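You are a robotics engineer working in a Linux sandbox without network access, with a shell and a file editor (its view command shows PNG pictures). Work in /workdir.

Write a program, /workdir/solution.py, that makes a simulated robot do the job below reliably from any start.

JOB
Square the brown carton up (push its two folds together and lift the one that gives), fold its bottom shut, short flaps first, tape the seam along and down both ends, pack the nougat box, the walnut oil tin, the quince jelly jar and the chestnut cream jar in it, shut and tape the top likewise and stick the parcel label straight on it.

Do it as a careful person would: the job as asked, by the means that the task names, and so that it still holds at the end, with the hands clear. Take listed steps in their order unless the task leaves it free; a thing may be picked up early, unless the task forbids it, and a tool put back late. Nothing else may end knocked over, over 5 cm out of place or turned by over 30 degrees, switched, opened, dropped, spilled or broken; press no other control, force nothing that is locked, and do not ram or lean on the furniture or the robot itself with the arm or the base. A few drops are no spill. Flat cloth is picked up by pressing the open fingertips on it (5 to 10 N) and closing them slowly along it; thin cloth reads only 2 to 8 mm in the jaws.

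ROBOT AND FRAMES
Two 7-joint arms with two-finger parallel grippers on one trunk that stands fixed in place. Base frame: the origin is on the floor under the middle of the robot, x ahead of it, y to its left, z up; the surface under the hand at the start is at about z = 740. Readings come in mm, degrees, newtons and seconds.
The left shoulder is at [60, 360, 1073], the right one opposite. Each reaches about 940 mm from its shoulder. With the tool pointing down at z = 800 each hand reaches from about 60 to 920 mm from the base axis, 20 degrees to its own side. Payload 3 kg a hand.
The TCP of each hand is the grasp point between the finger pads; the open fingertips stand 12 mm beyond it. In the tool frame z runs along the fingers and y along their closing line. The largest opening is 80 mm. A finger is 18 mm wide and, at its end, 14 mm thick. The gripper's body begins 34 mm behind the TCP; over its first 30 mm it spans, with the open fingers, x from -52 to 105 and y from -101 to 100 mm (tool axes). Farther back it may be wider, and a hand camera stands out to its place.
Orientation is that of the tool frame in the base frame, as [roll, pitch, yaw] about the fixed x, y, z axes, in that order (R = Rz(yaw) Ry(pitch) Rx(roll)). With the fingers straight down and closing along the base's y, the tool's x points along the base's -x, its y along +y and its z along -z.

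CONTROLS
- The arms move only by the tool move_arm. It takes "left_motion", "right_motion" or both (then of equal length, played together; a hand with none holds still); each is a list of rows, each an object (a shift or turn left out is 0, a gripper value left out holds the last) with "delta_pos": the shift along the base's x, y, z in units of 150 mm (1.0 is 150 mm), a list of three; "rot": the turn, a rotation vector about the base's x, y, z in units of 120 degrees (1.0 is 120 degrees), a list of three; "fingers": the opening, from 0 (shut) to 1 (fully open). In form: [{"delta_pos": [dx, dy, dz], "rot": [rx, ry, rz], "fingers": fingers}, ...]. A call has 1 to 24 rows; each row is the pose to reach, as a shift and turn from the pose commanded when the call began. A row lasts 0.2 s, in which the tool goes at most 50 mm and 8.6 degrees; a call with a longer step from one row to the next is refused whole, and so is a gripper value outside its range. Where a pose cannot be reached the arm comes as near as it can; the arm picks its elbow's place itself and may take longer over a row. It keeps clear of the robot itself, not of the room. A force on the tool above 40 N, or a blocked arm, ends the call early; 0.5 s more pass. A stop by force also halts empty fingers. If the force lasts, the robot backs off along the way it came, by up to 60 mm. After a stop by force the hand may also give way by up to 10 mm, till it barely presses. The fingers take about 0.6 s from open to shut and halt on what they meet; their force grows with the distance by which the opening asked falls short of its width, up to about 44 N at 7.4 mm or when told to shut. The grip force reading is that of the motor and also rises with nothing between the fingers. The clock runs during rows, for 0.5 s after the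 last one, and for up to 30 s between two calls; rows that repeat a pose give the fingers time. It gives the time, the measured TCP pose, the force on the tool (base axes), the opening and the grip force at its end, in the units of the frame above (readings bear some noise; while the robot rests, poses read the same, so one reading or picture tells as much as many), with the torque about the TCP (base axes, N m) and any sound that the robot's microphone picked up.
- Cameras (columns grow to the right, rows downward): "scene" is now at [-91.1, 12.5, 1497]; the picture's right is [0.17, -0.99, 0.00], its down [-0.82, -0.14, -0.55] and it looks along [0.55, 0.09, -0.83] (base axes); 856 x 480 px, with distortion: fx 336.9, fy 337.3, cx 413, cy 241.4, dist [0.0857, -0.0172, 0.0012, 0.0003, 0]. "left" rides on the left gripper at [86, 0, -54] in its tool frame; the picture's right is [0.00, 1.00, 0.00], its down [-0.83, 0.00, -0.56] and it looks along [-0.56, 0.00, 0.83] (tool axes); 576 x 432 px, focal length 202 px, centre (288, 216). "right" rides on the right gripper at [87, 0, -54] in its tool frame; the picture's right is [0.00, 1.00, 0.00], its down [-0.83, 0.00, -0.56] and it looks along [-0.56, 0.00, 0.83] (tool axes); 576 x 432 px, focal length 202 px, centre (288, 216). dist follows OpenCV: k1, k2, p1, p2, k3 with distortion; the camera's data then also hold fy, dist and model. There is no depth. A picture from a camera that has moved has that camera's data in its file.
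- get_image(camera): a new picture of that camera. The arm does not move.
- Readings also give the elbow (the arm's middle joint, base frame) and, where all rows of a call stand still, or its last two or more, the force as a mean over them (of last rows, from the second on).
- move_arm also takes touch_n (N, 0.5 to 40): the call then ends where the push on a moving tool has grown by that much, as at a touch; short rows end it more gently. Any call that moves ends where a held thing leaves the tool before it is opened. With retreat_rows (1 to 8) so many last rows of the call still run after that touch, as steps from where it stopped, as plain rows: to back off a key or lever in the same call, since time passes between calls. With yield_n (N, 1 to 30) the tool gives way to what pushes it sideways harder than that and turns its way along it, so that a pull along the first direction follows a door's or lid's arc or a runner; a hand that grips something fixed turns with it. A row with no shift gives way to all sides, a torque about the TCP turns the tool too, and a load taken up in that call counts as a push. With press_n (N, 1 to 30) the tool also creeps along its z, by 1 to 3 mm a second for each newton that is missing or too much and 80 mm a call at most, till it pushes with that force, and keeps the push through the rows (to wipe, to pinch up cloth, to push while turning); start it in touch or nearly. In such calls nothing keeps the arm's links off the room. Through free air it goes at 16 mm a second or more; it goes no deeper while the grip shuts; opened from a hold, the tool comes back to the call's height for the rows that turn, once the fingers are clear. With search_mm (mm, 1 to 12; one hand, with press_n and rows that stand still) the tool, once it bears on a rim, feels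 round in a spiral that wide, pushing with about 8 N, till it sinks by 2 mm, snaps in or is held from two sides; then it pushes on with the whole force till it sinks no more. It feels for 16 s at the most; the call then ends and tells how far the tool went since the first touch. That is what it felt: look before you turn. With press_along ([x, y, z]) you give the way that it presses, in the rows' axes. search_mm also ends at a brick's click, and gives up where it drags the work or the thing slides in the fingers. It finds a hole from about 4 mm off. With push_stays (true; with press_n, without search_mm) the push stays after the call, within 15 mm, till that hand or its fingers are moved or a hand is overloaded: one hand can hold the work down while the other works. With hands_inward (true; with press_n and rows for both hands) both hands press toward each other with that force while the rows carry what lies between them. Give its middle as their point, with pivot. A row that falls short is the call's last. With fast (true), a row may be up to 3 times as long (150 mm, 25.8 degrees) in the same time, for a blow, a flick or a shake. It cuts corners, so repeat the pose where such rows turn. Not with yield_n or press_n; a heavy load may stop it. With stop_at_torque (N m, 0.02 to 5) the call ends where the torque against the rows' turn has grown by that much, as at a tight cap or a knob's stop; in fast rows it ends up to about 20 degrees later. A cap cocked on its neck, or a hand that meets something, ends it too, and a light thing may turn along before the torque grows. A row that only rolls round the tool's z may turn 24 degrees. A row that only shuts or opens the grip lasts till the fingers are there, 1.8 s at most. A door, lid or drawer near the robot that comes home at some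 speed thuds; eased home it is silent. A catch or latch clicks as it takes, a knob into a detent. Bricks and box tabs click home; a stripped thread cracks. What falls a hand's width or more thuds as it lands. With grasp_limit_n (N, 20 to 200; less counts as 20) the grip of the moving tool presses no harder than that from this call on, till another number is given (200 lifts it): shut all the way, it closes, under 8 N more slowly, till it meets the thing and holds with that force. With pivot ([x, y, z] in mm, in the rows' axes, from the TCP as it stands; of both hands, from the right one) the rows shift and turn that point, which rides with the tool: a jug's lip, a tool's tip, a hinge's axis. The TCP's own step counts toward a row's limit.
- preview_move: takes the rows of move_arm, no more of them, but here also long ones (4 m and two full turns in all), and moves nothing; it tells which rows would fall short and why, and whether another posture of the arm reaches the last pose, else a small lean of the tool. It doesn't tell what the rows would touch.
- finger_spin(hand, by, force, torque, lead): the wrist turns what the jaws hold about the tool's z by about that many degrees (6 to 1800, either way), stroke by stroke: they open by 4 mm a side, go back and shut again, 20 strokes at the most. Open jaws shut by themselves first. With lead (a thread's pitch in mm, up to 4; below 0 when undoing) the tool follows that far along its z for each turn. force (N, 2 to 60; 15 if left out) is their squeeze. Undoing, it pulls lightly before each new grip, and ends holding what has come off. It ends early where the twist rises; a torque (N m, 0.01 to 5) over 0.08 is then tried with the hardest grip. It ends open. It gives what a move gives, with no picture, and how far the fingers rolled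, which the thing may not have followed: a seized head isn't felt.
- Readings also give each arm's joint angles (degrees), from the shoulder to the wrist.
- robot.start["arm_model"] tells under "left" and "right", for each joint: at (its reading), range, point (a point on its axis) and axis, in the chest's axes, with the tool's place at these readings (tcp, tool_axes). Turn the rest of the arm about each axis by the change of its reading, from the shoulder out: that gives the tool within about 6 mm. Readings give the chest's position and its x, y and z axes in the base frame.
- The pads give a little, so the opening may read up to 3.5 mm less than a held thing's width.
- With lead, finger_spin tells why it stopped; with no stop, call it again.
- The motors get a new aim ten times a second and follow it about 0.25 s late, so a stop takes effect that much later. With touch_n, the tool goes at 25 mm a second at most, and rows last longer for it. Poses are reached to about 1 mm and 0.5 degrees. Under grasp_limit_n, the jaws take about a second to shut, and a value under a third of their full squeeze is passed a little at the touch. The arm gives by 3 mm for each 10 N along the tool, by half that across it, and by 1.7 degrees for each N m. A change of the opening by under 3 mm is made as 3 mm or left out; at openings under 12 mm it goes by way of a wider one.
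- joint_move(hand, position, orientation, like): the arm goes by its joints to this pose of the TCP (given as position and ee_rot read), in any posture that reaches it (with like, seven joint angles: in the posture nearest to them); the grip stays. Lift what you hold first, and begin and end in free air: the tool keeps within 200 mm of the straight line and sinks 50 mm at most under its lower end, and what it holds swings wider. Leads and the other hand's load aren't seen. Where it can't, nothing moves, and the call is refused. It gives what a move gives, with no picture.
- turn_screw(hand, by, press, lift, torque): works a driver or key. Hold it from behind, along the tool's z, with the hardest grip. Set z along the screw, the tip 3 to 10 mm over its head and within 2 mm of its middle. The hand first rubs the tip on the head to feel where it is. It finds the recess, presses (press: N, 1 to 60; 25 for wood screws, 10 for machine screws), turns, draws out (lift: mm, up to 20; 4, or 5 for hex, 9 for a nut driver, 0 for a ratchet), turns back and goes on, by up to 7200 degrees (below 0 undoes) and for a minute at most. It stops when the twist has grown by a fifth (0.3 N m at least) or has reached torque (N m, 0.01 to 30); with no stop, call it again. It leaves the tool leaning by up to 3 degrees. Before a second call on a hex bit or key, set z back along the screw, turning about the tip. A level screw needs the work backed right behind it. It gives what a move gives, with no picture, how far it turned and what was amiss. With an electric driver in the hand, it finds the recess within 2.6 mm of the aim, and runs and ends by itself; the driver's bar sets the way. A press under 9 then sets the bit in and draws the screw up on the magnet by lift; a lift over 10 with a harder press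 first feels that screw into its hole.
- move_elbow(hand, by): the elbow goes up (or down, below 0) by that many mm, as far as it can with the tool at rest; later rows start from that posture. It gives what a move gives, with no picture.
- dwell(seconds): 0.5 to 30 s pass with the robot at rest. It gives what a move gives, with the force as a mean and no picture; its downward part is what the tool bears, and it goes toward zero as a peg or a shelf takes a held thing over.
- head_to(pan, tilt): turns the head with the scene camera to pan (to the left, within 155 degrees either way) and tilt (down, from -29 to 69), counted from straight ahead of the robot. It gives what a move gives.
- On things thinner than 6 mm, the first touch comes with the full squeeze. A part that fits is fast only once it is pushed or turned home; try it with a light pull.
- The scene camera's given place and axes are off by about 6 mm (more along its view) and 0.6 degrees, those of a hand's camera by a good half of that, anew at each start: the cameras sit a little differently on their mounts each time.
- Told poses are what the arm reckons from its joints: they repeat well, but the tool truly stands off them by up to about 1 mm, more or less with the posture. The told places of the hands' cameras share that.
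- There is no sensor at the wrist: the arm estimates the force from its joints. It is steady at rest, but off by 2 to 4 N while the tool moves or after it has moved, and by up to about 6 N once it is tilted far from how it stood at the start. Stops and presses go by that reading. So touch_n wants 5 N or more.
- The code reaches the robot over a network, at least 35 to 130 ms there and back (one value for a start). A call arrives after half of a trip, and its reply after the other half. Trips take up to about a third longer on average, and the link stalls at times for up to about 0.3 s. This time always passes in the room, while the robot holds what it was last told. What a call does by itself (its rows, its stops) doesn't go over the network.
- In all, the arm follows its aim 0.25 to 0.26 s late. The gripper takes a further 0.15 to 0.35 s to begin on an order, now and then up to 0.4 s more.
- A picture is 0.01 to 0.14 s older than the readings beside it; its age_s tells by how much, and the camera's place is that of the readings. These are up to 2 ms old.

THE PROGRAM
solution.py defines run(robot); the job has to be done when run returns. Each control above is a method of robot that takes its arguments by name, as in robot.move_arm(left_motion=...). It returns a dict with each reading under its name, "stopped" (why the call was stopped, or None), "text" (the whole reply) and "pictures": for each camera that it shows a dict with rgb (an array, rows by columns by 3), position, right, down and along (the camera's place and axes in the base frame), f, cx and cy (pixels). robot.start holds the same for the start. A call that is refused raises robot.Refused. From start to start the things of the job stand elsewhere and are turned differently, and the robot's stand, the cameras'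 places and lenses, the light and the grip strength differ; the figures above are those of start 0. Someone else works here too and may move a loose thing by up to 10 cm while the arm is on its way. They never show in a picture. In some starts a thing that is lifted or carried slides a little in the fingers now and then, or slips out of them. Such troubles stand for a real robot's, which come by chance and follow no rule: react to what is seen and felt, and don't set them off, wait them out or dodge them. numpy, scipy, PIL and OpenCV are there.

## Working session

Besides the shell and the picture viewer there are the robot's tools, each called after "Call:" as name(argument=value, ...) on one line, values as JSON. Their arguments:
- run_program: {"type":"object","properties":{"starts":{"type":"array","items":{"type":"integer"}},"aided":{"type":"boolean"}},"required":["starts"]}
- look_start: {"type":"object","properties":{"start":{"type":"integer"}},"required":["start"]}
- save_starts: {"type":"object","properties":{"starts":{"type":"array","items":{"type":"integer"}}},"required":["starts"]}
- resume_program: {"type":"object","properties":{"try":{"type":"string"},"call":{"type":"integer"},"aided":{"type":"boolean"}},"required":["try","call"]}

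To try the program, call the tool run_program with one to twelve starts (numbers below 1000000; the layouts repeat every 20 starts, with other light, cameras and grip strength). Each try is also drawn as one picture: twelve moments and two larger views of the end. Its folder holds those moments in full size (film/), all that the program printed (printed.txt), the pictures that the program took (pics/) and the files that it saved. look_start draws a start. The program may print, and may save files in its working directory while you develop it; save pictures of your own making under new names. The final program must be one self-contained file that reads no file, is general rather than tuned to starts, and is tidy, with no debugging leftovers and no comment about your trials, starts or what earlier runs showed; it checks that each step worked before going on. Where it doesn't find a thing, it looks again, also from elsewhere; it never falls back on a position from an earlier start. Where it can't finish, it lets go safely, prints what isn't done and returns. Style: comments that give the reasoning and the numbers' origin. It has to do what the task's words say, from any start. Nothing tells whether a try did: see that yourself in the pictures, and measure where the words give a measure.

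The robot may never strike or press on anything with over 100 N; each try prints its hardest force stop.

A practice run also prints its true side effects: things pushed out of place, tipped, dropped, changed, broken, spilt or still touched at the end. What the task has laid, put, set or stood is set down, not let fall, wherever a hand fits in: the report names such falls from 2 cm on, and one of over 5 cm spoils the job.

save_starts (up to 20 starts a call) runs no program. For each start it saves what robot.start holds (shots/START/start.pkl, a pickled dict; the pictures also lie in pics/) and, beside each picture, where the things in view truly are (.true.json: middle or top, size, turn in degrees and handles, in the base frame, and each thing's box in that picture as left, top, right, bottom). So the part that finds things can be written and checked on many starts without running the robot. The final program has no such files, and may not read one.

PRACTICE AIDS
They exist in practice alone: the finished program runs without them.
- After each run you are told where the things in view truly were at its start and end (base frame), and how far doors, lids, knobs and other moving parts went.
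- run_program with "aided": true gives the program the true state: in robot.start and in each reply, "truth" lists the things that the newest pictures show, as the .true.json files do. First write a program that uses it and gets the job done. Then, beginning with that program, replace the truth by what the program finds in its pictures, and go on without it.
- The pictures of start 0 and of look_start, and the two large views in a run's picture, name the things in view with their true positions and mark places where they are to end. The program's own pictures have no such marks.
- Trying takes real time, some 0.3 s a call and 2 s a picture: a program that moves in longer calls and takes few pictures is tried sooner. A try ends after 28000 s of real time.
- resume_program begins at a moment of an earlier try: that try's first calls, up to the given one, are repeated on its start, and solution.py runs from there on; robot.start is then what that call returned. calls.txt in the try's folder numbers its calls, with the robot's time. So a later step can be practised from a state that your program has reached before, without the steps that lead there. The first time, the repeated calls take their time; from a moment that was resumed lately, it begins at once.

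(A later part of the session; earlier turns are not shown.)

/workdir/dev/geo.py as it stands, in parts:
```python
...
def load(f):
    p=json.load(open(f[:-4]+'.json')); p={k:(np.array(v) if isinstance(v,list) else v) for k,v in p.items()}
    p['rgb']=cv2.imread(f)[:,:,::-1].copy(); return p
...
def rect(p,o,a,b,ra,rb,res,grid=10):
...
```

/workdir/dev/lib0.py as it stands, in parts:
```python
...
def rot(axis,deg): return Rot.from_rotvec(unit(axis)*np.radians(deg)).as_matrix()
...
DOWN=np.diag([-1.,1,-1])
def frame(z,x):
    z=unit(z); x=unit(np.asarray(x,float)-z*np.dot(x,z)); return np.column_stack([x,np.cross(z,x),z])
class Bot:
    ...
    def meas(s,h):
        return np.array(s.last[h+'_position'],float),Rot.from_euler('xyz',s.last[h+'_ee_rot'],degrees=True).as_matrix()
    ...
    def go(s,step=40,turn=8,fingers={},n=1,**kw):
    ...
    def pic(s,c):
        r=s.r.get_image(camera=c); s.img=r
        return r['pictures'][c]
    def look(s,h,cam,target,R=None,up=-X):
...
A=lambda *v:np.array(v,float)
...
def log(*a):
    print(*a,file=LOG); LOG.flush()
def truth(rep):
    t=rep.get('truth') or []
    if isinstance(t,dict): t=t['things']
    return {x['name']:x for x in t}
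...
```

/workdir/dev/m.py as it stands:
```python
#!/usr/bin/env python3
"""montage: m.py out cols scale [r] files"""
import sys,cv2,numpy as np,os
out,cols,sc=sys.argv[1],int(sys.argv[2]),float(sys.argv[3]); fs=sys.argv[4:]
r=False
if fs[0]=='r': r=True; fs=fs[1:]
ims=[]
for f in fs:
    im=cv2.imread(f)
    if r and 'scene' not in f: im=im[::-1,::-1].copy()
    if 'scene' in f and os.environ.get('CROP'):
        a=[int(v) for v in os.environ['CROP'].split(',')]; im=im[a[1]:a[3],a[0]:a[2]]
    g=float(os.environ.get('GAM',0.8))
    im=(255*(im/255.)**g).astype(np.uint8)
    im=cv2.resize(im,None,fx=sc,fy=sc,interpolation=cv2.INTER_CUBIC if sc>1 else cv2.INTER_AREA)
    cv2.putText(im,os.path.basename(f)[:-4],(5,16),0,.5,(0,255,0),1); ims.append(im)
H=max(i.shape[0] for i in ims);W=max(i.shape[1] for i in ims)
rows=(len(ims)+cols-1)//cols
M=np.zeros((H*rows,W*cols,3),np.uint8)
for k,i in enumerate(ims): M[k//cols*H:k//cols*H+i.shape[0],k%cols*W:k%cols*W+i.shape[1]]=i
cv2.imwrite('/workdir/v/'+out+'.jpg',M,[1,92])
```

View /workdir/v/a.jpg

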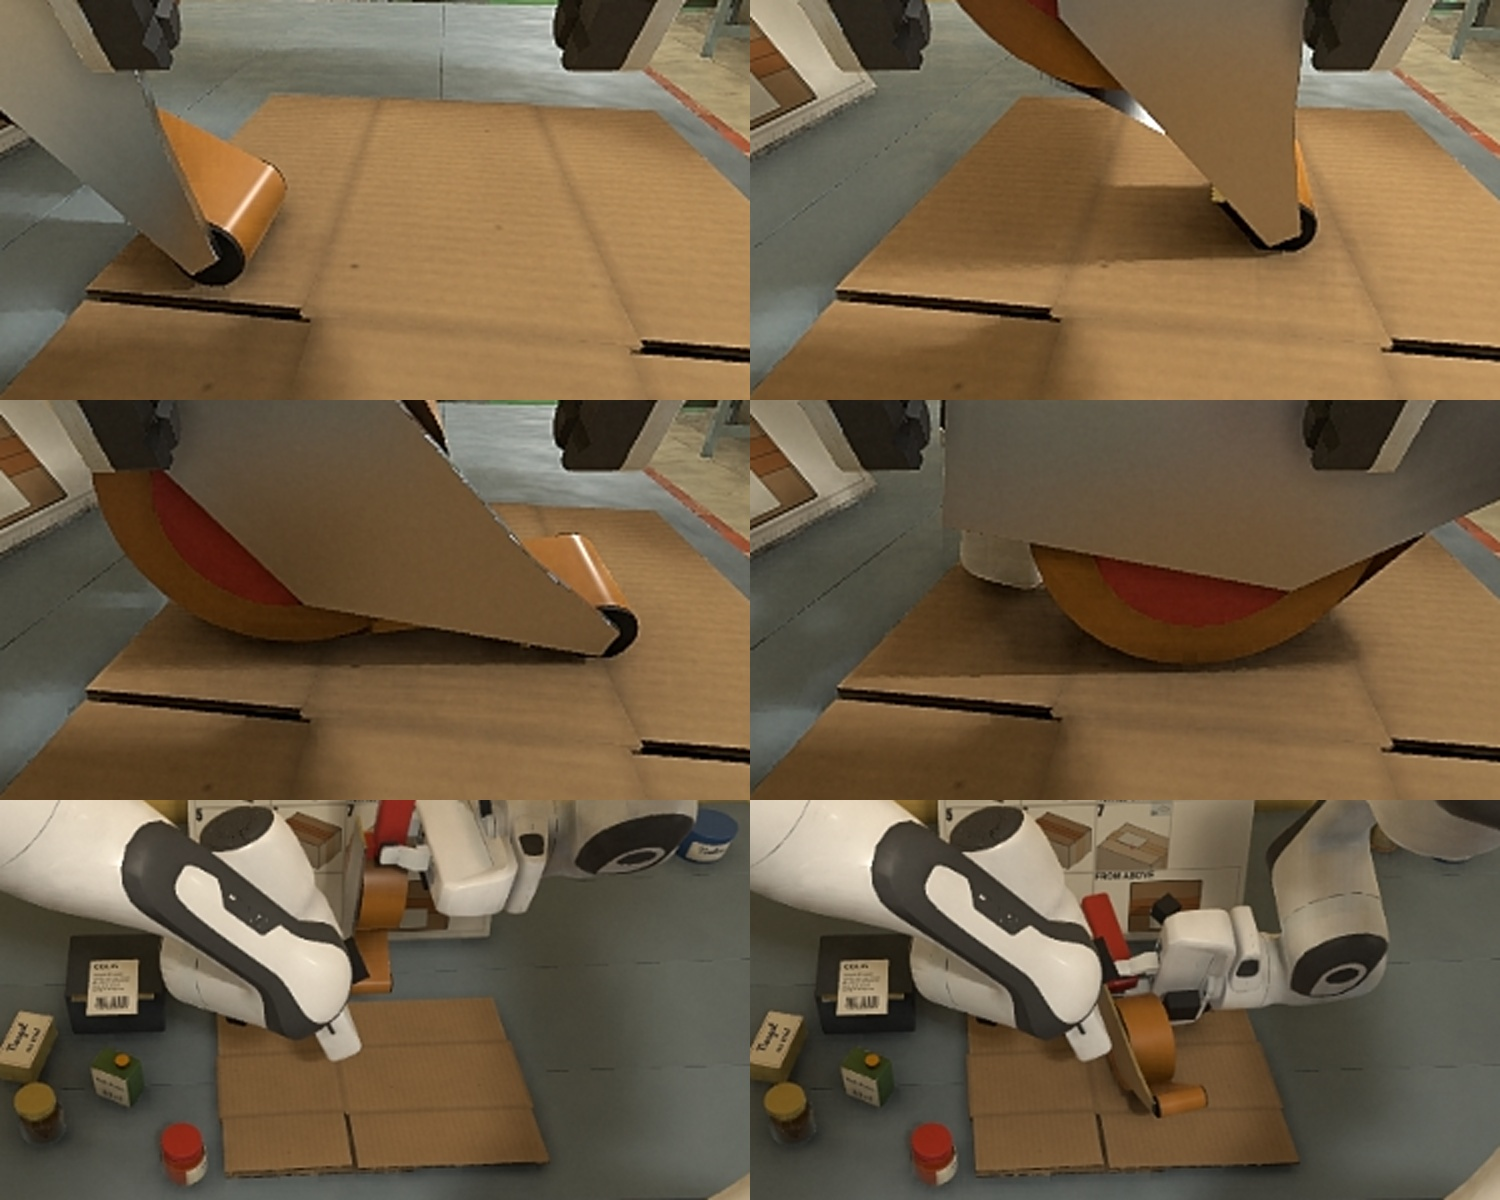

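```bash
cd /workdir; cat >> dev/lib0.py <<'E'
def gl(b,t):
    x=truth(b.last).get('red tape gun'); l=b.last
    log(t,x and (x['centre'],x['tilt']),'F',l['right_ft_force'],'T',l['right_ft_torque'],'p',l['right_position'],'w',l['right_gripper_width'],(l['stopped'] or '')[:60],[k for k in l['text'].split('\n') if 'ound' in k or 'hear' in k])
E
cat > dev/e7.py <<'E'
def run(robot):
    b=Bot(robot)
    def gun(roller,psi):
        Gw=rot(Y,psi)@np.column_stack([-Z,X,-Y])
        return roller+Gw@(A(-35,-17,0)-A(141.5,-49.5,0)),Gw@DOWN
    def stroke(x0,x1,y,z,psi,tag):
        b.go(right=gun(A(x0,y,z+40),psi)); b.go(right=gun(A(x0,y,z),psi),step=8); gl(b,tag+' press')
        for k in (1,2,3):
            b.go(right=gun(A(x0+(x1-x0)*k/3,y,z),psi),step=6); gl(b,'roll')
        b.go(right=gun(A(x1,y,z+40),psi),step=8); gl(b,'up')
        b.pic('scene')
    stroke(500,410,-90,757,0,'tab')
    stroke(550,450,-260,756,25,'hard 25')
    stroke(550,450,-330,759,-40,'-40')
    stroke(450,550,-190,759,0,'reverse')
    stroke(550,450,-450,748,0,'table')
E
dev/mk dev/lib0.py dev/e7.py; head -8 runs/012_start6/calls.txt
```

```text
1 2.6 s move_arm
2 4.2 s move_arm
3 5.8 s move_arm
4 9.2 s move_arm
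5 13.0 s move_arm
6 16.0 s move_arm
7 16.1 s get_image
8 16.2 s get_image
```

Call:
resume_program(try="012_start6", call=5, aided=true)

```text
start 6: the program ran to its end; ended at 67 s after 35 calls; force stops 0; side effects: pc gun is still touched; picture: runs/013_start6/film.png
truly, at the start (base frame, mm): brown carton middle [485.0, -125.0, 742.0], turned -90.0 degrees; nougat box middle [549.0, 222.0, 757.0], turned -14.0 degrees; brown carton inside top [440.0, -125.0, 818.0], turned -90.0 degrees; walnut oil tin middle [487.0, 105.0, 773.0], turned -118.0 degrees; quince jelly jar middle [373.0, 29.0, 771.0], turned -16.0 degrees; chestnut cream jar middle [436.0, 193.0, 771.0], turned 61.0 degrees; parcel label middle [593.0, 110.0, 815.0], turned -90.0 degrees; brown carton back top flap middle [574.0, -275.0, 751.0], turned to 0.0 degrees (shut 90.0, open 0.0); brown carton back wall middle [485.0, -275.0, 751.0], turned to 178.0 degrees (shut 90.0, open 0.0); label feeder middle [631.0, 110.0, 777.0], turned -90.0 degrees; leaflet middle [834.0, -200.0, 873.0], turned -90.0 degrees; brown carton front top flap middle [574.0, -125.0, 742.0], turned to 0.0 degrees (shut 90.0, open 0.0); brown carton left top flap middle [570.0, -90.0, 748.0], turned to 0.0 degrees (shut 90.0, open 0.0); brown carton back bottom flap middle [396.0, -275.0, 751.0], turned to 0.0 degrees (shut 90.0, open 0.0); brown carton left wall middle [485.0, -90.0, 748.0], turned to 2.0 degrees (shut 90.0, open 0.0); red tape gun middle [514.0, -526.0, 769.0], turned 10.0 degrees
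truly, at the end (base frame, mm): brown carton middle [485.0, -125.0, 742.0], turned -90.0 degrees; nougat box middle [549.0, 222.0, 757.0], turned -14.0 degrees; brown carton inside top [440.0, -125.0, 818.0], turned -90.0 degrees; walnut oil tin middle [487.0, 105.0, 773.0], turned -118.0 degrees; quince jelly jar middle [373.0, 29.0, 771.0], turned -16.0 degrees; chestnut cream jar middle [436.0, 193.0, 771.0], turned 61.0 degrees; parcel label middle [593.0, 110.0, 815.0], turned -90.0 degrees; red tape gun middle [500.0, -450.0, 930.0], turned -166.0 degrees; brown carton right bottom flap middle [400.0, -310.0, 744.0], turned to 0.0 degrees (shut 90.0, open 0.0); brown carton back wall middle [485.0, -275.0, 751.0], turned to 178.0 degrees (shut 90.0, open 0.0); brown carton back bottom flap middle [396.0, -275.0, 751.0], turned to 0.0 degrees (shut 90.0, open 0.0); brown carton back top flap middle [574.0, -275.0, 751.0], turned to 0.4 degrees (shut 90.0, open 0.0); label feeder middle [631.0, 110.0, 777.0], turned -90.0 degrees; brown carton front bottom flap middle [396.0, -125.0, 742.0], turned to 0.0 degrees (shut 90.0, open 0.0); brown carton front top flap middle [574.0, -125.0, 742.0], turned to 0.0 degrees (shut 90.0, open 0.0); brown carton left wall middle [485.0, -90.0, 748.0], turned to 2.0 degrees (shut 90.0, open 0.0)
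truly, parts that move: brown carton back top flap turns from 90 (shut) to 0 (open) degrees: 0 at the start, 0 to 0.4 on the way, 0.4 at the end; brown carton back wall turns from 90 (shut) to 0 (open) degrees: 178 at the start, 178 to 178 on the way, 178 at the end; brown carton front top flap turns from 90 (shut) to 0 (open) degrees: 0 at the start, 0 to 0 on the way, 0 at the end; brown carton left top flap turns from 90 (shut) to 0 (open) degrees: 0 at the start, 0 to 0 on the way, 0 at the end; brown carton back bottom flap turns from 90 (shut) to 0 (open) degrees: 0 at the start, 0 to 0 on the way, 0 at the end; brown carton left wall turns from 90 (shut) to 0 (open) degrees: 2 at the start, 2 to 2 on the way, 2 at the end; brown carton front bottom flap turns from 90 (shut) to 0 (open) degrees: 0 at the start, 0 to 0 on the way, 0 at the end; brown carton left bottom flap turns from 90 (shut) to 0 (open) degrees: 0 at the start, 0 to 0.4 on the way, 0.3 at the end
```

```bash
cd /workdir; dev/lg s;R=$(ls -d runs/* | tail -1);  CROP=330,140,630,340 dev/m.py a 3 2 $(ls $R/pics/*scene.png | tail -n 5)
```

```text
runs/013_start6
tab press ([550.0, -89.0, 903.0], 90) F [1.2, -0.1, 10.4] T [-0.14, 0.15, 0.03] p [533.3, -88.9, 937.9] w 22.1  []
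roll ([520.0, -88.0, 904.0], 90) F [-0.3, -0.3, 9.7] T [-0.1, 0.16, -0.13] p [503.0, -88.1, 938.1] w 22.1  []
roll ([490.0, -89.0, 903.0], 90) F [1.1, 0.4, 10.5] T [-0.08, 0.16, 0.12] p [473.4, -88.3, 937.9] w 22.1  []
roll ([460.0, -89.0, 903.0], 90) F [0.1, 0.4, 12.2] T [-0.18, 0.05, -0.12] p [443.4, -88.7, 937.6] w 22.1  []
up ([459.0, -90.0, 938.0], 90) F [-1.1, -1.0, -4.3] T [0.09, -0.04, -0.07] p [441.6, -89.8, 972.8] w 22.1  []
hard 25 press ([654.0, -260.0, 866.0], 90) F [0.3, -0.4, 2.6] T [0.25, 0.46, 0.03] p [654.2, -259.9, 904.9] w 22.3  []
roll ([619.0, -260.0, 865.0], 90) F [1.7, -1.8, 2.7] T [0.19, 0.36, 0.13] p [620.0, -259.4, 903.6] w 22.3  []
roll ([586.0, -260.0, 865.0], 90) F [0.5, -1.6, 1.4] T [0.22, 0.33, -0.05] p [586.6, -260.1, 903.1] w 22.5  []
roll ([553.0, -260.0, 865.0], 90) F [-0.2, 1.4, 3.6] T [0.09, 0.49, -0.03] p [553.5, -259.8, 903.1] w 22.5  []
up ([555.0, -260.0, 903.0], 90) F [0.1, -0.5, -4.5] T [0.04, -0.19, 0.12] p [553.8, -259.7, 942.0] w 22.1  []
-40 press ([497.0, -330.0, 902.0], 90) F [-0.9, -0.1, 3.8] T [-0.03, -0.5, 0.0] p [461.2, -329.7, 916.6] w 22.1  []
roll ([463.0, -330.0, 902.0], 90) F [-0.6, -1.4, 3.1] T [0.08, -0.51, -0.07] p [427.5, -329.7, 916.6] w 22.1  []
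roll ([430.0, -330.0, 902.0], 90) F [0.6, -0.3, 2.0] T [0.14, -0.54, 0.13] p [394.3, -329.4, 916.4] w 22.1  []
roll ([397.0, -330.0, 902.0], 90) F [1.5, -0.4, 1.5] T [0.07, -0.68, 0.11] p [361.2, -329.2, 916.2] w 22.1  []
up ([397.0, -330.0, 940.0], 90) F [-0.6, 0.3, -2.7] T [-0.13, -0.02, -0.01] p [361.0, -329.5, 955.5] w 22.1  []
reverse press ([500.0, -189.0, 906.0], 90) F [0.6, -1.1, 11.7] T [-0.01, 0.15, -0.01] p [483.5, -189.3, 940.4] w 22.1  []
roll ([531.0, -188.0, 903.0], 90) F [-1.3, 0.0, 5.9] T [0.1, 0.48, -0.06] p [515.7, -188.6, 938.2] w 22.5  []
roll ([564.0, -189.0, 903.0], 90) F [-1.3, 1.4, 5.4] T [0.09, 0.41, -0.09] p [548.5, -189.2, 938.1] w 22.5  []
roll ([597.0, -189.0, 903.0], 90) F [-1.9, -0.2, 4.5] T [0.11, 0.38, -0.05] p [581.6, -188.9, 938.2] w 22.5  []
up ([600.0, -190.0, 941.0], 90) F [-0.5, 0.0, -5.7] T [0.12, -0.21, -0.06] p [582.5, -189.7, 975.0] w 22.1  []
table press ([600.0, -449.0, 893.0], 90) F [0.1, -0.7, 4.9] T [0.02, 0.05, -0.01] p [582.9, -448.6, 927.8] w 22.1  []
roll ([567.0, -448.0, 893.0], 90) F [0.1, 0.2, 3.5] T [0.28, -0.12, 0.0] p [550.0, -448.3, 927.7] w 22.1  []
roll ([534.0, -448.0, 893.0], 90) F [1.4, -1.7, 4.4] T [0.24, -0.07, 0.07] p [516.7, -448.4, 927.6] w 22.1  []
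roll ([500.0, -448.0, 893.0], 90) F [0.8, -0.5, 4.6] T [0.14, -0.01, 0.06] p [483.6, -448.5, 927.7] w 22.1  []
up ([500.0, -450.0, 930.0], 90) F [-0.7, 0.2, -3.6] T [-0.12, -0.1, 0.03] p [482.5, -449.8, 964.8] w 22.1  []
40 67.4 s get_image
```

View /workdir/v/a.jpg

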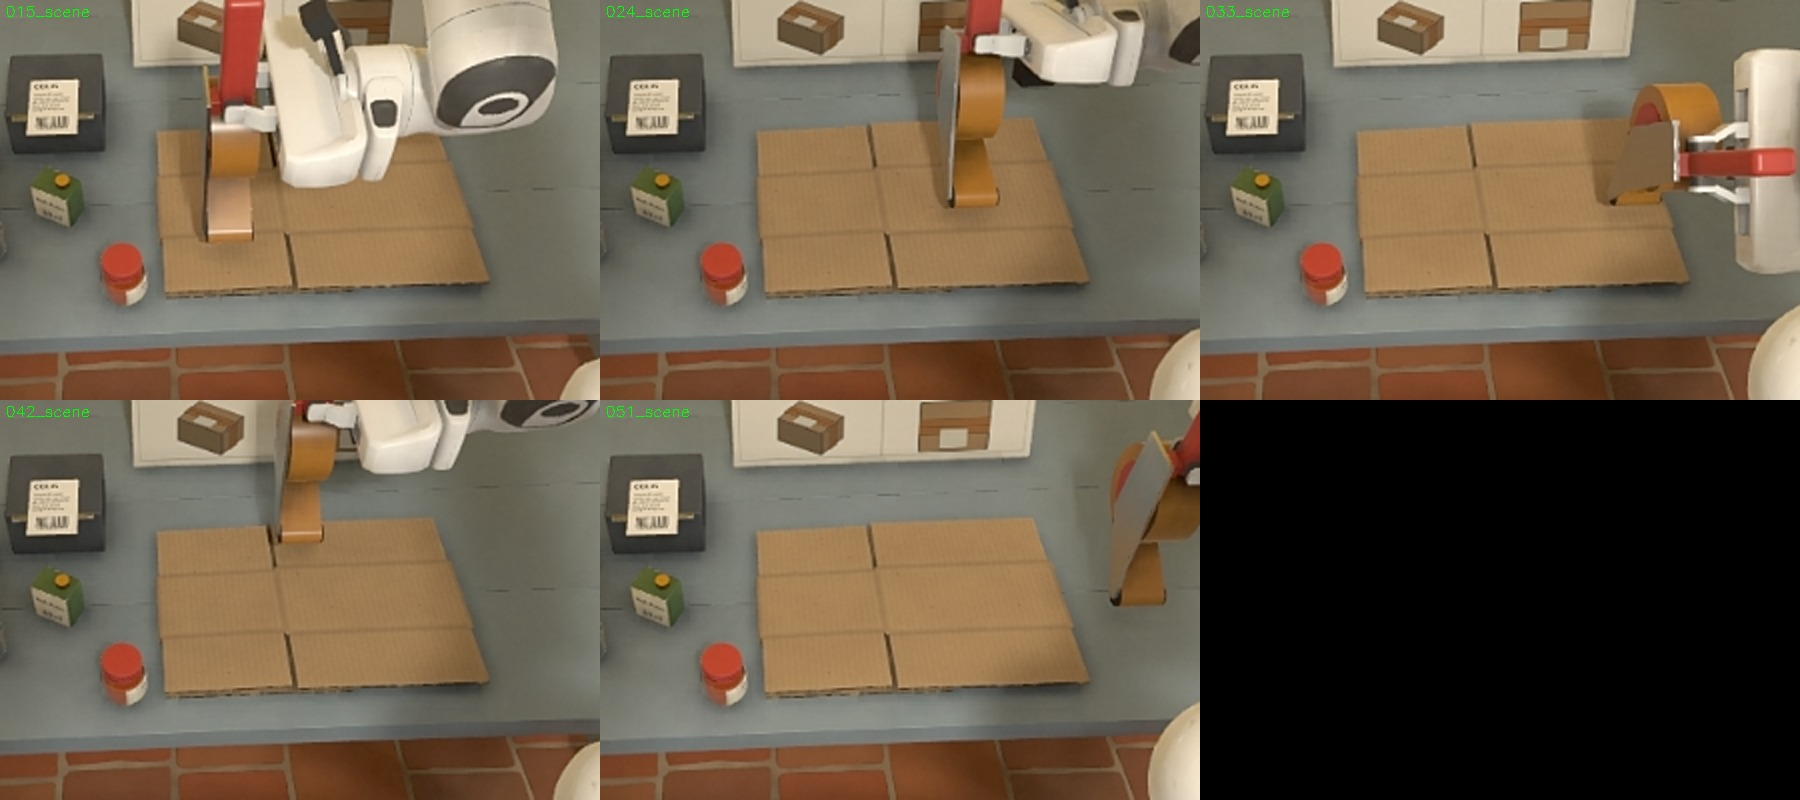

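```bash
cd /workdir
python3 - <<'E'
import sys,pickle; sys.path.insert(0,'dev')
from geo import *
ims=[]
for i in range(20):
    p=pickle.load(open(f'shots/{i}/start.pkl','rb'))['pictures']['scene']
    im=rect(p,[0,0,740],[0,-1,0],[1,0,0],(-550,1050),(100,1150),.3,grid=0)
    for x in range(200,1150,100):
        cv2.line(im,(0,int((1150-x)*.3)),(8,int((1150-x)*.3)),(0,255,0),1)
        for y in range(-500,1050,100): cv2.circle(im,(int((y+550)*.3),int((1150-x)*.3)),2 if (y==0 or x==500) else 1,(0,255,0),-1)
    cv2.putText(im,str(i),(10,30),0,1,(0,0,255),2); ims.append(im)
cv2.imwrite('v/a.jpg',np.vstack([np.hstack(ims[j*4:j*4+4]) for j in range(5)]))
E
```

```text
(no output)
```

View /workdir/v/a.jpg

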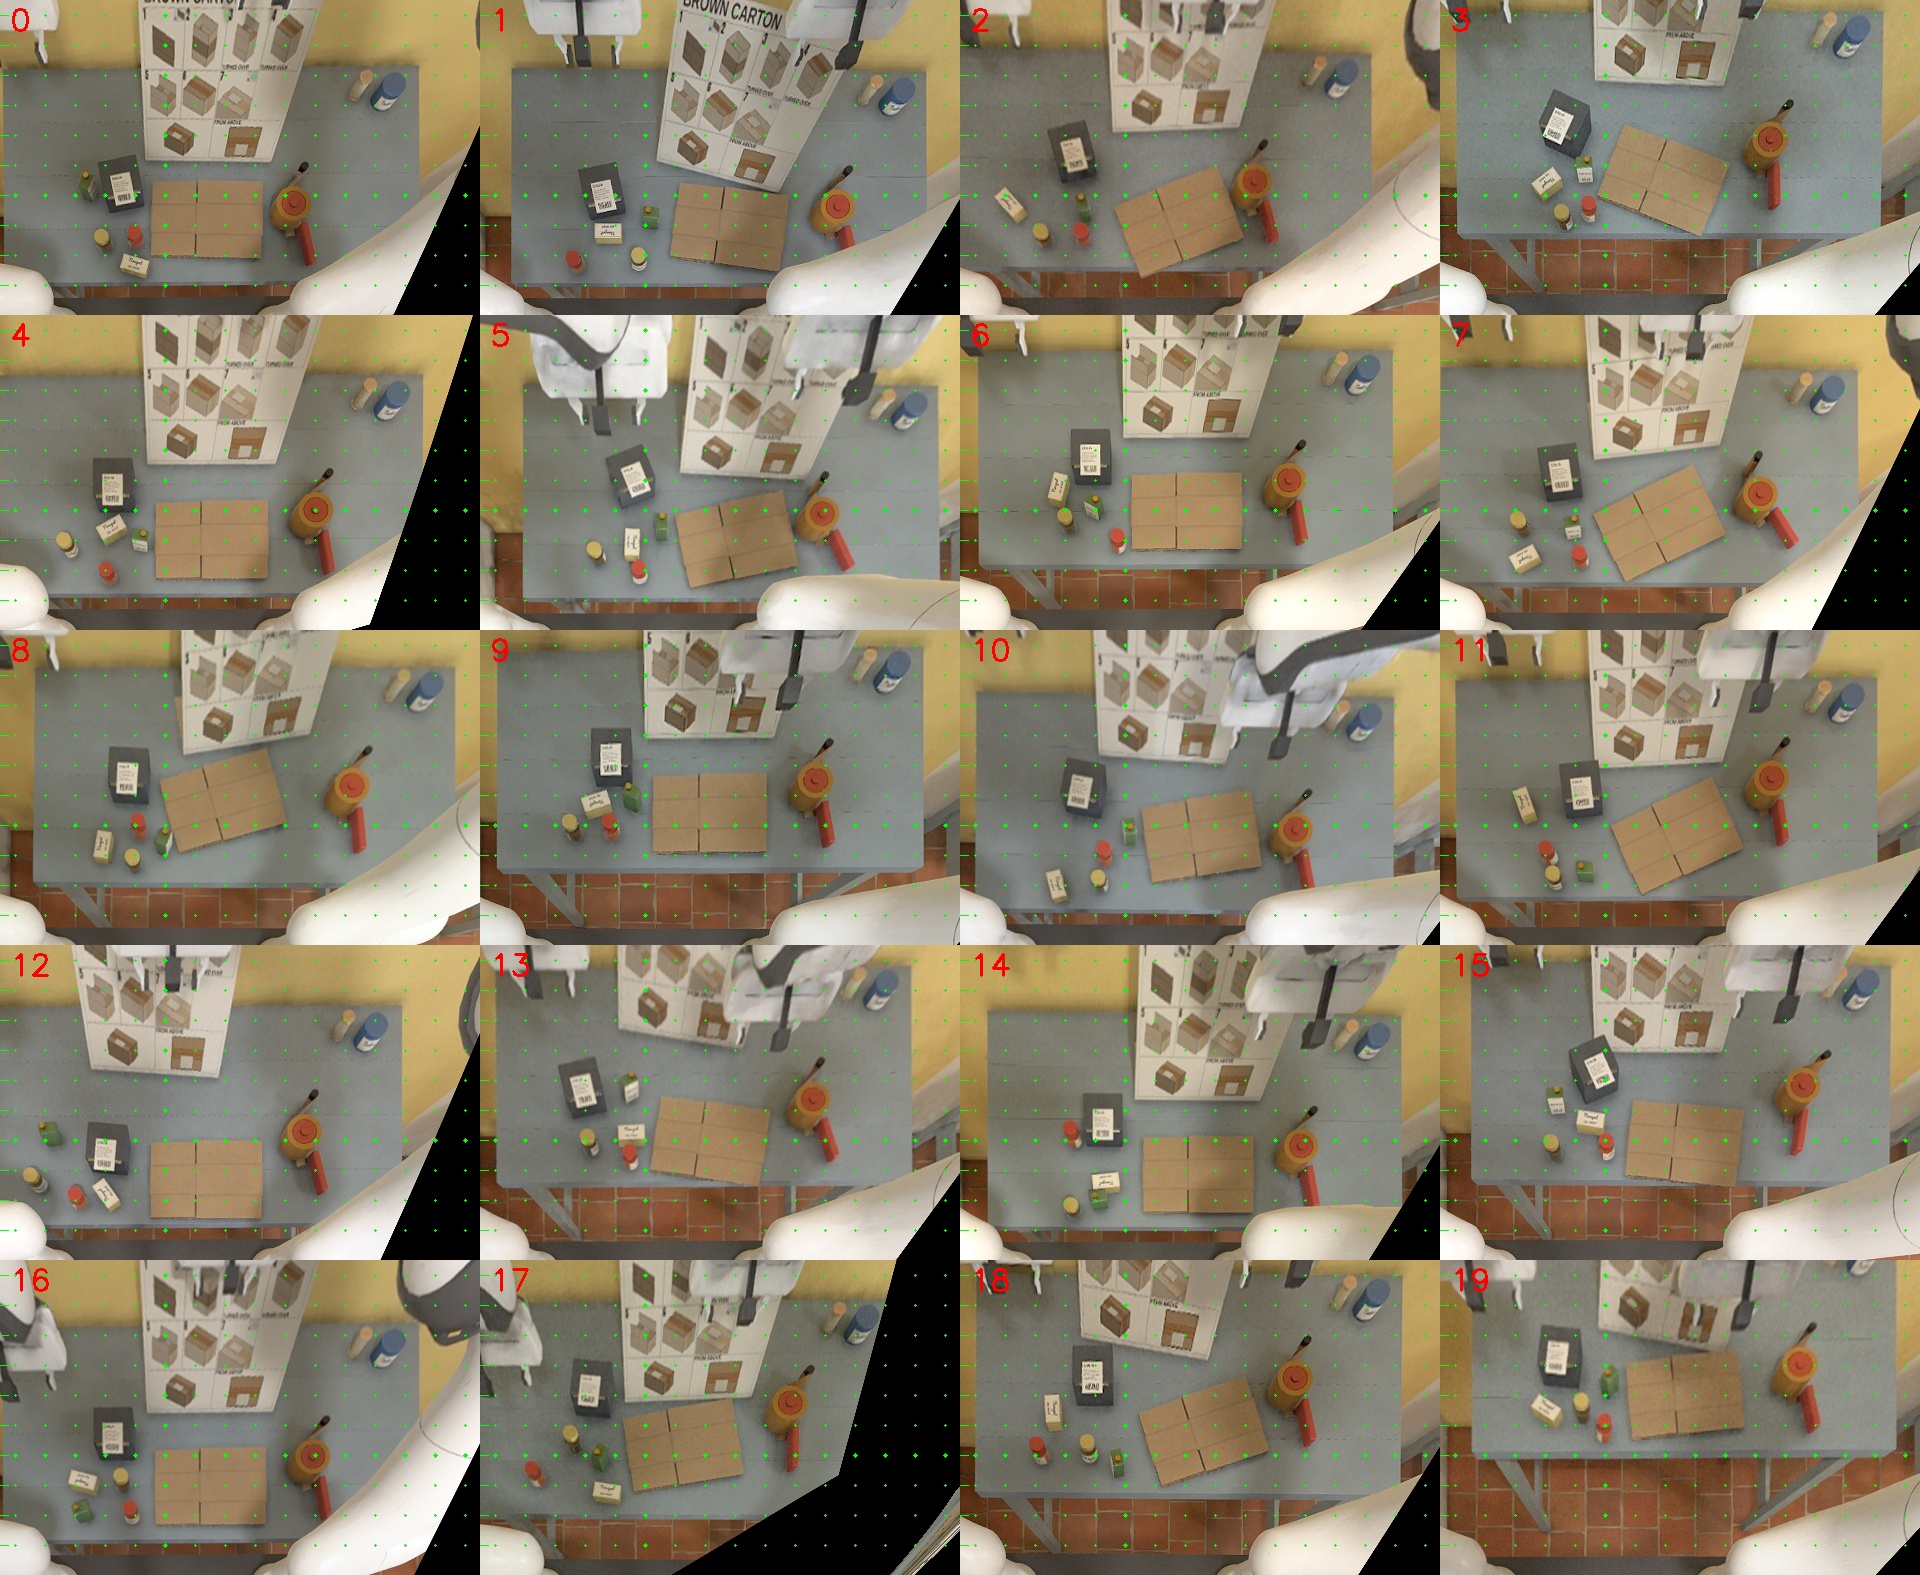

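```bash
cd /workdir
cat > dev/e8.py <<'E'
def run(robot):
    b=Bot(robot)
    b.go(right=(A(600,-250,950),DOWN),fingers={'right':0})
    def probe(R,guess,tag):
        b.go(right=(A(580,-230,740+guess+60),R)); b.go(right=(A(580,-230,740+guess+22),R))
        b.go(right=(A(580,-230,740+guess-25),R),step=2.5,touch_n=6)
        p,Rm=b.meas('right'); n=Rm.T@-Z
        log(tag,'n',np.round(n,3).tolist(),'support %.1f'%(p[2]-740),'guess %.0f'%guess,bool(b.last['stopped']),b.last['right_ft_force'])
        b.go(right=(A(580,-230,900),R))
    def sup(n): return max(np.dot(n,q) for q in [(9,14,12),(-9,-14,12),(9,-14,12),(-9,14,12),(105,0,-36),(-40,100,-34),(-40,-100,-34),(31,100,-34),(31,-100,-34)])
    for ax,angs,R0 in ((X,(0,15,25,40,60),frame(-Z,-Y)),(X,(45,60,70,80),frame(-Z,Y)),(X,(15,25,35,50,65),DOWN),(X,(25,50),frame(-Z,X))):
        b.go(right=(A(580,-230,950),R0))
        for a in angs:
            R=rot(ax,a)@R0; probe(R,sup(R.T@-Z),'a %d'%a)
        b.go(right=(A(580,-230,950),R0))
E
dev/mk dev/lib0.py dev/e8.py
```

```text
(no output)
```

Call:
run_program(starts=[12], aided=true)

```text
start 12: the program ran to its end; ended at 106 s after 73 calls; force stops 0; side effects: none; picture: runs/014_start12/film.png
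truly, at the start (base frame, mm): brown carton middle [356.0, -67.0, 742.0], turned -91.0 degrees; nougat box middle [301.0, 184.0, 757.0], turned 35.0 degrees; brown carton inside top [312.0, -66.0, 818.0], turned -91.0 degrees; walnut oil tin middle [491.0, 358.0, 773.0], turned 97.0 degrees; quince jelly jar middle [284.0, 272.0, 771.0], turned -173.0 degrees; chestnut cream jar middle [343.0, 407.0, 771.0], turned -53.0 degrees; parcel label middle [393.0, 175.0, 815.0], turned -95.0 degrees; brown carton left top flap middle [442.0, -33.0, 748.0], turned to 0.0 degrees (shut 90.0, open 0.0); brown carton front top flap middle [445.0, -68.0, 742.0], turned to 0.0 degrees (shut 90.0, open 0.0); label feeder middle [431.0, 171.0, 777.0], turned -95.0 degrees; leaflet middle [806.0, 18.0, 873.0], turned -94.0 degrees; brown carton left wall middle [357.0, -32.0, 748.0], turned to 2.0 degrees (shut 90.0, open 0.0); brown carton back top flap middle [444.0, -218.0, 751.0], turned to 0.0 degrees (shut 90.0, open 0.0); brown carton left bottom flap middle [272.0, -31.0, 748.0], turned to 0.0 degrees (shut 90.0, open 0.0); brown carton back wall middle [355.0, -217.0, 751.0], turned to 178.0 degrees (shut 90.0, open 0.0); brown carton front bottom flap middle [267.0, -66.0, 742.0], turned to 0.0 degrees (shut 90.0, open 0.0)
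truly, at the end (base frame, mm): brown carton middle [356.0, -67.0, 742.0], turned -91.0 degrees; nougat box middle [301.0, 184.0, 757.0], turned 35.0 degrees; brown carton inside top [312.0, -66.0, 818.0], turned -91.0 degrees; walnut oil tin middle [491.0, 358.0, 773.0], turned 97.0 degrees; quince jelly jar middle [284.0, 272.0, 771.0], turned -173.0 degrees; chestnut cream jar middle [343.0, 407.0, 771.0], turned -53.0 degrees; parcel label middle [393.0, 175.0, 815.0], turned -95.0 degrees; brown carton back top flap middle [444.0, -218.0, 751.0], turned to 0.0 degrees (shut 90.0, open 0.0); brown carton right top flap middle [439.0, -253.0, 744.0], turned to -0.0 degrees (shut 90.0, open 0.0); brown carton front top flap middle [445.0, -68.0, 742.0], turned to 0.0 degrees (shut 90.0, open 0.0); brown carton back wall middle [355.0, -217.0, 751.0], turned to 178.0 degrees (shut 90.0, open 0.0); red tape gun middle [443.0, -457.0, 769.0], turned 15.0 degrees; brown carton left top flap middle [442.0, -33.0, 748.0], turned to 0.0 degrees (shut 90.0, open 0.0); leaflet middle [806.0, 18.0, 873.0], turned -94.0 degrees; label feeder middle [431.0, 171.0, 777.0], turned -95.0 degrees; brown carton left wall middle [357.0, -32.0, 748.0], turned to 2.0 degrees (shut 90.0, open 0.0)
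truly, parts that move: brown carton left top flap turns from 90 (shut) to 0 (open) degrees: 0 at the start, 0 to 0 on the way, 0 at the end; brown carton front top flap turns from 90 (shut) to 0 (open) degrees: 0 at the start, 0 to 0 on the way, 0 at the end; brown carton left wall turns from 90 (shut) to 0 (open) degrees: 2 at the start, 2 to 2 on the way, 2 at the end; brown carton back top flap turns from 90 (shut) to 0 (open) degrees: 0 at the start, 0 to 0 on the way, 0 at the end; brown carton left bottom flap turns from 90 (shut) to 0 (open) degrees: 0 at the start, 0 to 0 on the way, 0 at the end; brown carton back wall turns from 90 (shut) to 0 (open) degrees: 178 at the start, 178 to 178 on the way, 178 at the end; brown carton front bottom flap turns from 90 (shut) to 0 (open) degrees: 0 at the start, 0 to 0 on the way, 0 at the end; brown carton back bottom flap turns from 90 (shut) to 0 (open) degrees: 0 at the start, 0 to 0 on the way, 0 at the end
```

```bash
cd /workdir; dev/lg s
```

```text
runs/014_start12
a 0 n [-0.0, -0.002, 1.0] support 12.4 guess 12 True [0.8, -0.6, 2.7]
a 15 n [0.259, -0.0, 0.966] support 14.4 guess 14 True [1.2, -0.1, 0.9]
a 25 n [0.419, 0.003, 0.908] support 15.1 guess 15 True [-0.7, 1.6, 1.0]
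a 40 n [0.645, -0.001, 0.764] support 24.4 guess 40 True [1.0, 1.7, 1.1]
a 60 n [0.864, -0.002, 0.503] support 59.7 guess 73 True [0.6, 3.6, 1.6]
SHORT ['right hand out of reach, approached as far as the arm can: row 1 (row 1: joint 2, 7 at its end (1 is at the shoulder); short by 12.0 mm and 4.0 degrees)']
SHORT ['right hand out of reach, approached as far as the arm can: row 1 (row 1: joint 2, 7 at its end (1 is at the shoulder); short by 18.0 mm and 5.0 degrees)']
SHORT ['right hand out of reach, approached as far as the arm can: row 6 (row 6: joint 2, 7 at its end (1 is at the shoulder); short by 4.0 mm and 1.0 degrees)']
a 45 n [-0.134, -0.003, 0.991] support 177.8 guess 15 False [0.7, -1.4, 1.2]
SHORT ['right hand out of reach, approached as far as the arm can: row 1 (row 1: joint 2, 7 at its end (1 is at the shoulder); short by 4.0 mm and 6.0 degrees)']
SHORT ['right hand out of reach, approached as far as the arm can: row 1 (row 1: joint 2, 7 at its end (1 is at the shoulder); short by 12.0 mm and 6.0 degrees)']
SHORT ['right hand out of reach, approached as far as the arm can: row 1 (row 1: joint 2, 7 at its end (1 is at the shoulder); short by 16.0 mm and 6.0 degrees)']
SHORT ['right hand out of reach, approached as far as the arm can: row 4 (row 4: joint 2, 7 at its end (1 is at the shoulder); short by 3.0 mm and 1.0 degrees)']
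a 60 n [-0.232, -0.002, 0.973] support 164.5 guess 18 False [1.2, -1.4, 1.5]
SHORT ['right hand out of reach, approached as far as the arm can: row 1 (row 1: joint 2, 7 at its end (1 is at the shoulder); short by 3.0 mm and 7.0 degrees)']
SHORT ['right hand out of reach, approached as far as the arm can: row 1 (row 1: joint 2, 7 at its end (1 is at the shoulder); short by 10.0 mm and 7.0 degrees)']
SHORT ['right hand out of reach, approached as far as the arm can: row 1 (row 1: joint 2, 7 at its end (1 is at the shoulder); short by 15.0 mm and 7.0 degrees)']
SHORT ['right hand out of reach, approached as far as the arm can: row 3 (row 3: joint 2, 7 at its end (1 is at the shoulder); short by 3.0 mm and 1.0 degrees)']
a 70 n [-0.311, 0.002, 0.951] support 155.8 guess 26 False [0.9, -0.3, 1.2]
SHORT ['right hand out of reach, approached as far as the arm can: row 1 (row 1: joint 2, 7 at its end (1 is at the shoulder); short by 3.0 mm and 6.0 degrees)']
SHORT ['right hand out of reach, approached as far as the arm can: row 1 (row 1: joint 2, 7 at its end (1 is at the shoulder); short by 8.0 mm and 7.0 degrees)']
SHORT ['right hand out of reach, approached as far as the arm can: row 1 (row 1: joint 2, 7 at its end (1 is at the shoulder); short by 11.0 mm and 7.0 degrees)']
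SHORT ['right hand out of reach, approached as far as the arm can: row 3 (row 3: joint 2, 7 at its end (1 is at the shoulder); short by 4.0 mm and 2.0 degrees)']
a 80 n [-0.386, 0.002, 0.923] support 149.7 guess 33 False [1.4, 0.1, 0.6]
SHORT ['right hand out of reach, approached as far as the arm can: row 1 (row 1: joint 2, 7 at its end (1 is at the shoulder); short by 3.0 mm and 6.0 degrees)']
SHORT ['right hand out of reach, approached as far as the arm can: row 1 (row 1: joint 2, 7 at its end (1 is at the shoulder); short by 0.0 mm and 7.0 degrees)']
SHORT ['right hand out of reach, approached as far as the arm can: row 1 (row 1: joint 2, 7 at its end (1 is at the shoulder); short by 11.0 mm and 7.0 degrees)']
SHORT ['right hand out of reach, approached as far as the arm can: row 1 (row 1: joint 2, 7 at its end (1 is at the shoulder); short by 14.0 mm and 7.0 degrees)']
SHORT ['right hand out of reach, approached as far as the arm can: row 2 (row 2: joint 2, 7 at its end (1 is at the shoulder); short by 4.0 mm and 2.0 degrees)']
a 15 n [0.0, -0.01, 1.0] support 206.7 guess 15 False [0.9, -1.4, 0.6]
SHORT ['right hand out of reach, approached as far as the arm can: row 1 (row 1: joint 2, 7 at its end (1 is at the shoulder); short by 4.0 mm and 7.0 degrees)']
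SHORT ['right hand out of reach, approached as far as the arm can: row 1 (row 1: joint 2, 7 at its end (1 is at the shoulder); short by 10.0 mm and 7.0 degrees)']
SHORT ['right hand out of reach, approached as far as the arm can: row 1 (row 1: joint 2, 7 at its end (1 is at the shoulder); short by 13.0 mm and 7.0 degrees)']
SHORT ['right hand out of reach, approached as far as the arm can: row 2 (row 2: joint 2, 7 at its end (1 is at the shoulder); short by 4.0 mm and 2.0 degrees)']
a 25 n [-0.002, -0.019, 1.0] support 202.7 guess 17 False [1.2, -1.0, 0.9]
SHORT ['right hand out of reach, approached as far as the arm can: row 1 (row 1: joint 2, 7 at its end (1 is at the shoulder); short by 4.0 mm and 7.0 degrees)']
SHORT ['right hand out of reach, approached as far as the arm can: row 1 (row 1: joint 2, 7 at its end (1 is at the shoulder); short by 9.0 mm and 8.0 degrees)']
SHORT ['right hand out of reach, approached as far as the arm can: row 1 (row 1: joint 2, 7 at its end (1 is at the shoulder); short by 12.0 mm and 8.0 degrees)']
SHORT ['right hand out of reach, approached as far as the arm can: row 2 (row 2: joint 2, 7 at its end (1 is at the shoulder); short by 4.0 mm and 2.0 degrees)']
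a 35 n [-0.003, -0.035, 0.999] support 199.8 guess 30 False [0.7, -1.6, 0.8]
SHORT ['right hand out of reach, approached as far as the arm can: row 1 (row 1: joint 2, 7 at its end (1 is at the shoulder); short by 4.0 mm and 8.0 degrees)']
SHORT ['right hand out of reach, approached as far as the arm can: row 1 (row 1: joint 2, 7 at its end (1 is at the shoulder); short by 7.0 mm and 7.0 degrees)']
SHORT ['right hand out of reach, approached as far as the arm can: row 1 (row 1: joint 2, 7 at its end (1 is at the shoulder); short by 9.0 mm and 7.0 degrees)']
SHORT ['right hand out of reach, approached as far as the arm can: row 2 (row 2: joint 2, 7 at its end (1 is at the shoulder); short by 4.0 mm and 2.0 degrees)']
a 50 n [-0.014, -0.051, 0.999] support 197.0 guess 55 False [1.1, -1.2, 0.6]
SHORT ['right hand out of reach, approached as far as the arm can: row 1 (row 1: joint 2, 7 at its end (1 is at the shoulder); short by 4.0 mm and 7.0 degrees)']
SHORT ['right hand out of reach, approached as far as the arm can: row 1 (row 1: joint 2, 7 at its end (1 is at the shoulder); short by 5.0 mm and 8.0 degrees)']
SHORT ['right hand out of reach, approached as far as the arm can: row 1 (row 1: joint 2, 7 at its end (1 is at the shoulder); short by 8.0 mm and 8.0 degrees)']
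SHORT ['right hand out of reach, approached as far as the arm can: row 2 (row 2: joint 2, 7 at its end (1 is at the shoulder); short by 4.0 mm and 3.0 degrees)']
a 65 n [-0.024, -0.075, 0.997] support 195.1 guess 76 False [1.0, -0.6, 0.3]
SHORT ['right hand out of reach, approached as far as the arm can: row 1 (row 1: joint 2, 7 at its end (1 is at the shoulder); short by 4.0 mm and 8.0 degrees)']
SHORT ['right hand out of reach, approached as far as the arm can: row 1 (row 1: joint 2, 7 at its end (1 is at the shoulder); short by 4.0 mm and 8.0 degrees)']
a 25 n [-0.007, 0.415, 0.91] support 16.5 guess 17 True [1.0, 1.0, 1.0]
a 50 n [0.0, 0.766, 0.643] support 49.4 guess 55 True [1.6, 2.9, 1.3]
73 105.5 s move_arm
```

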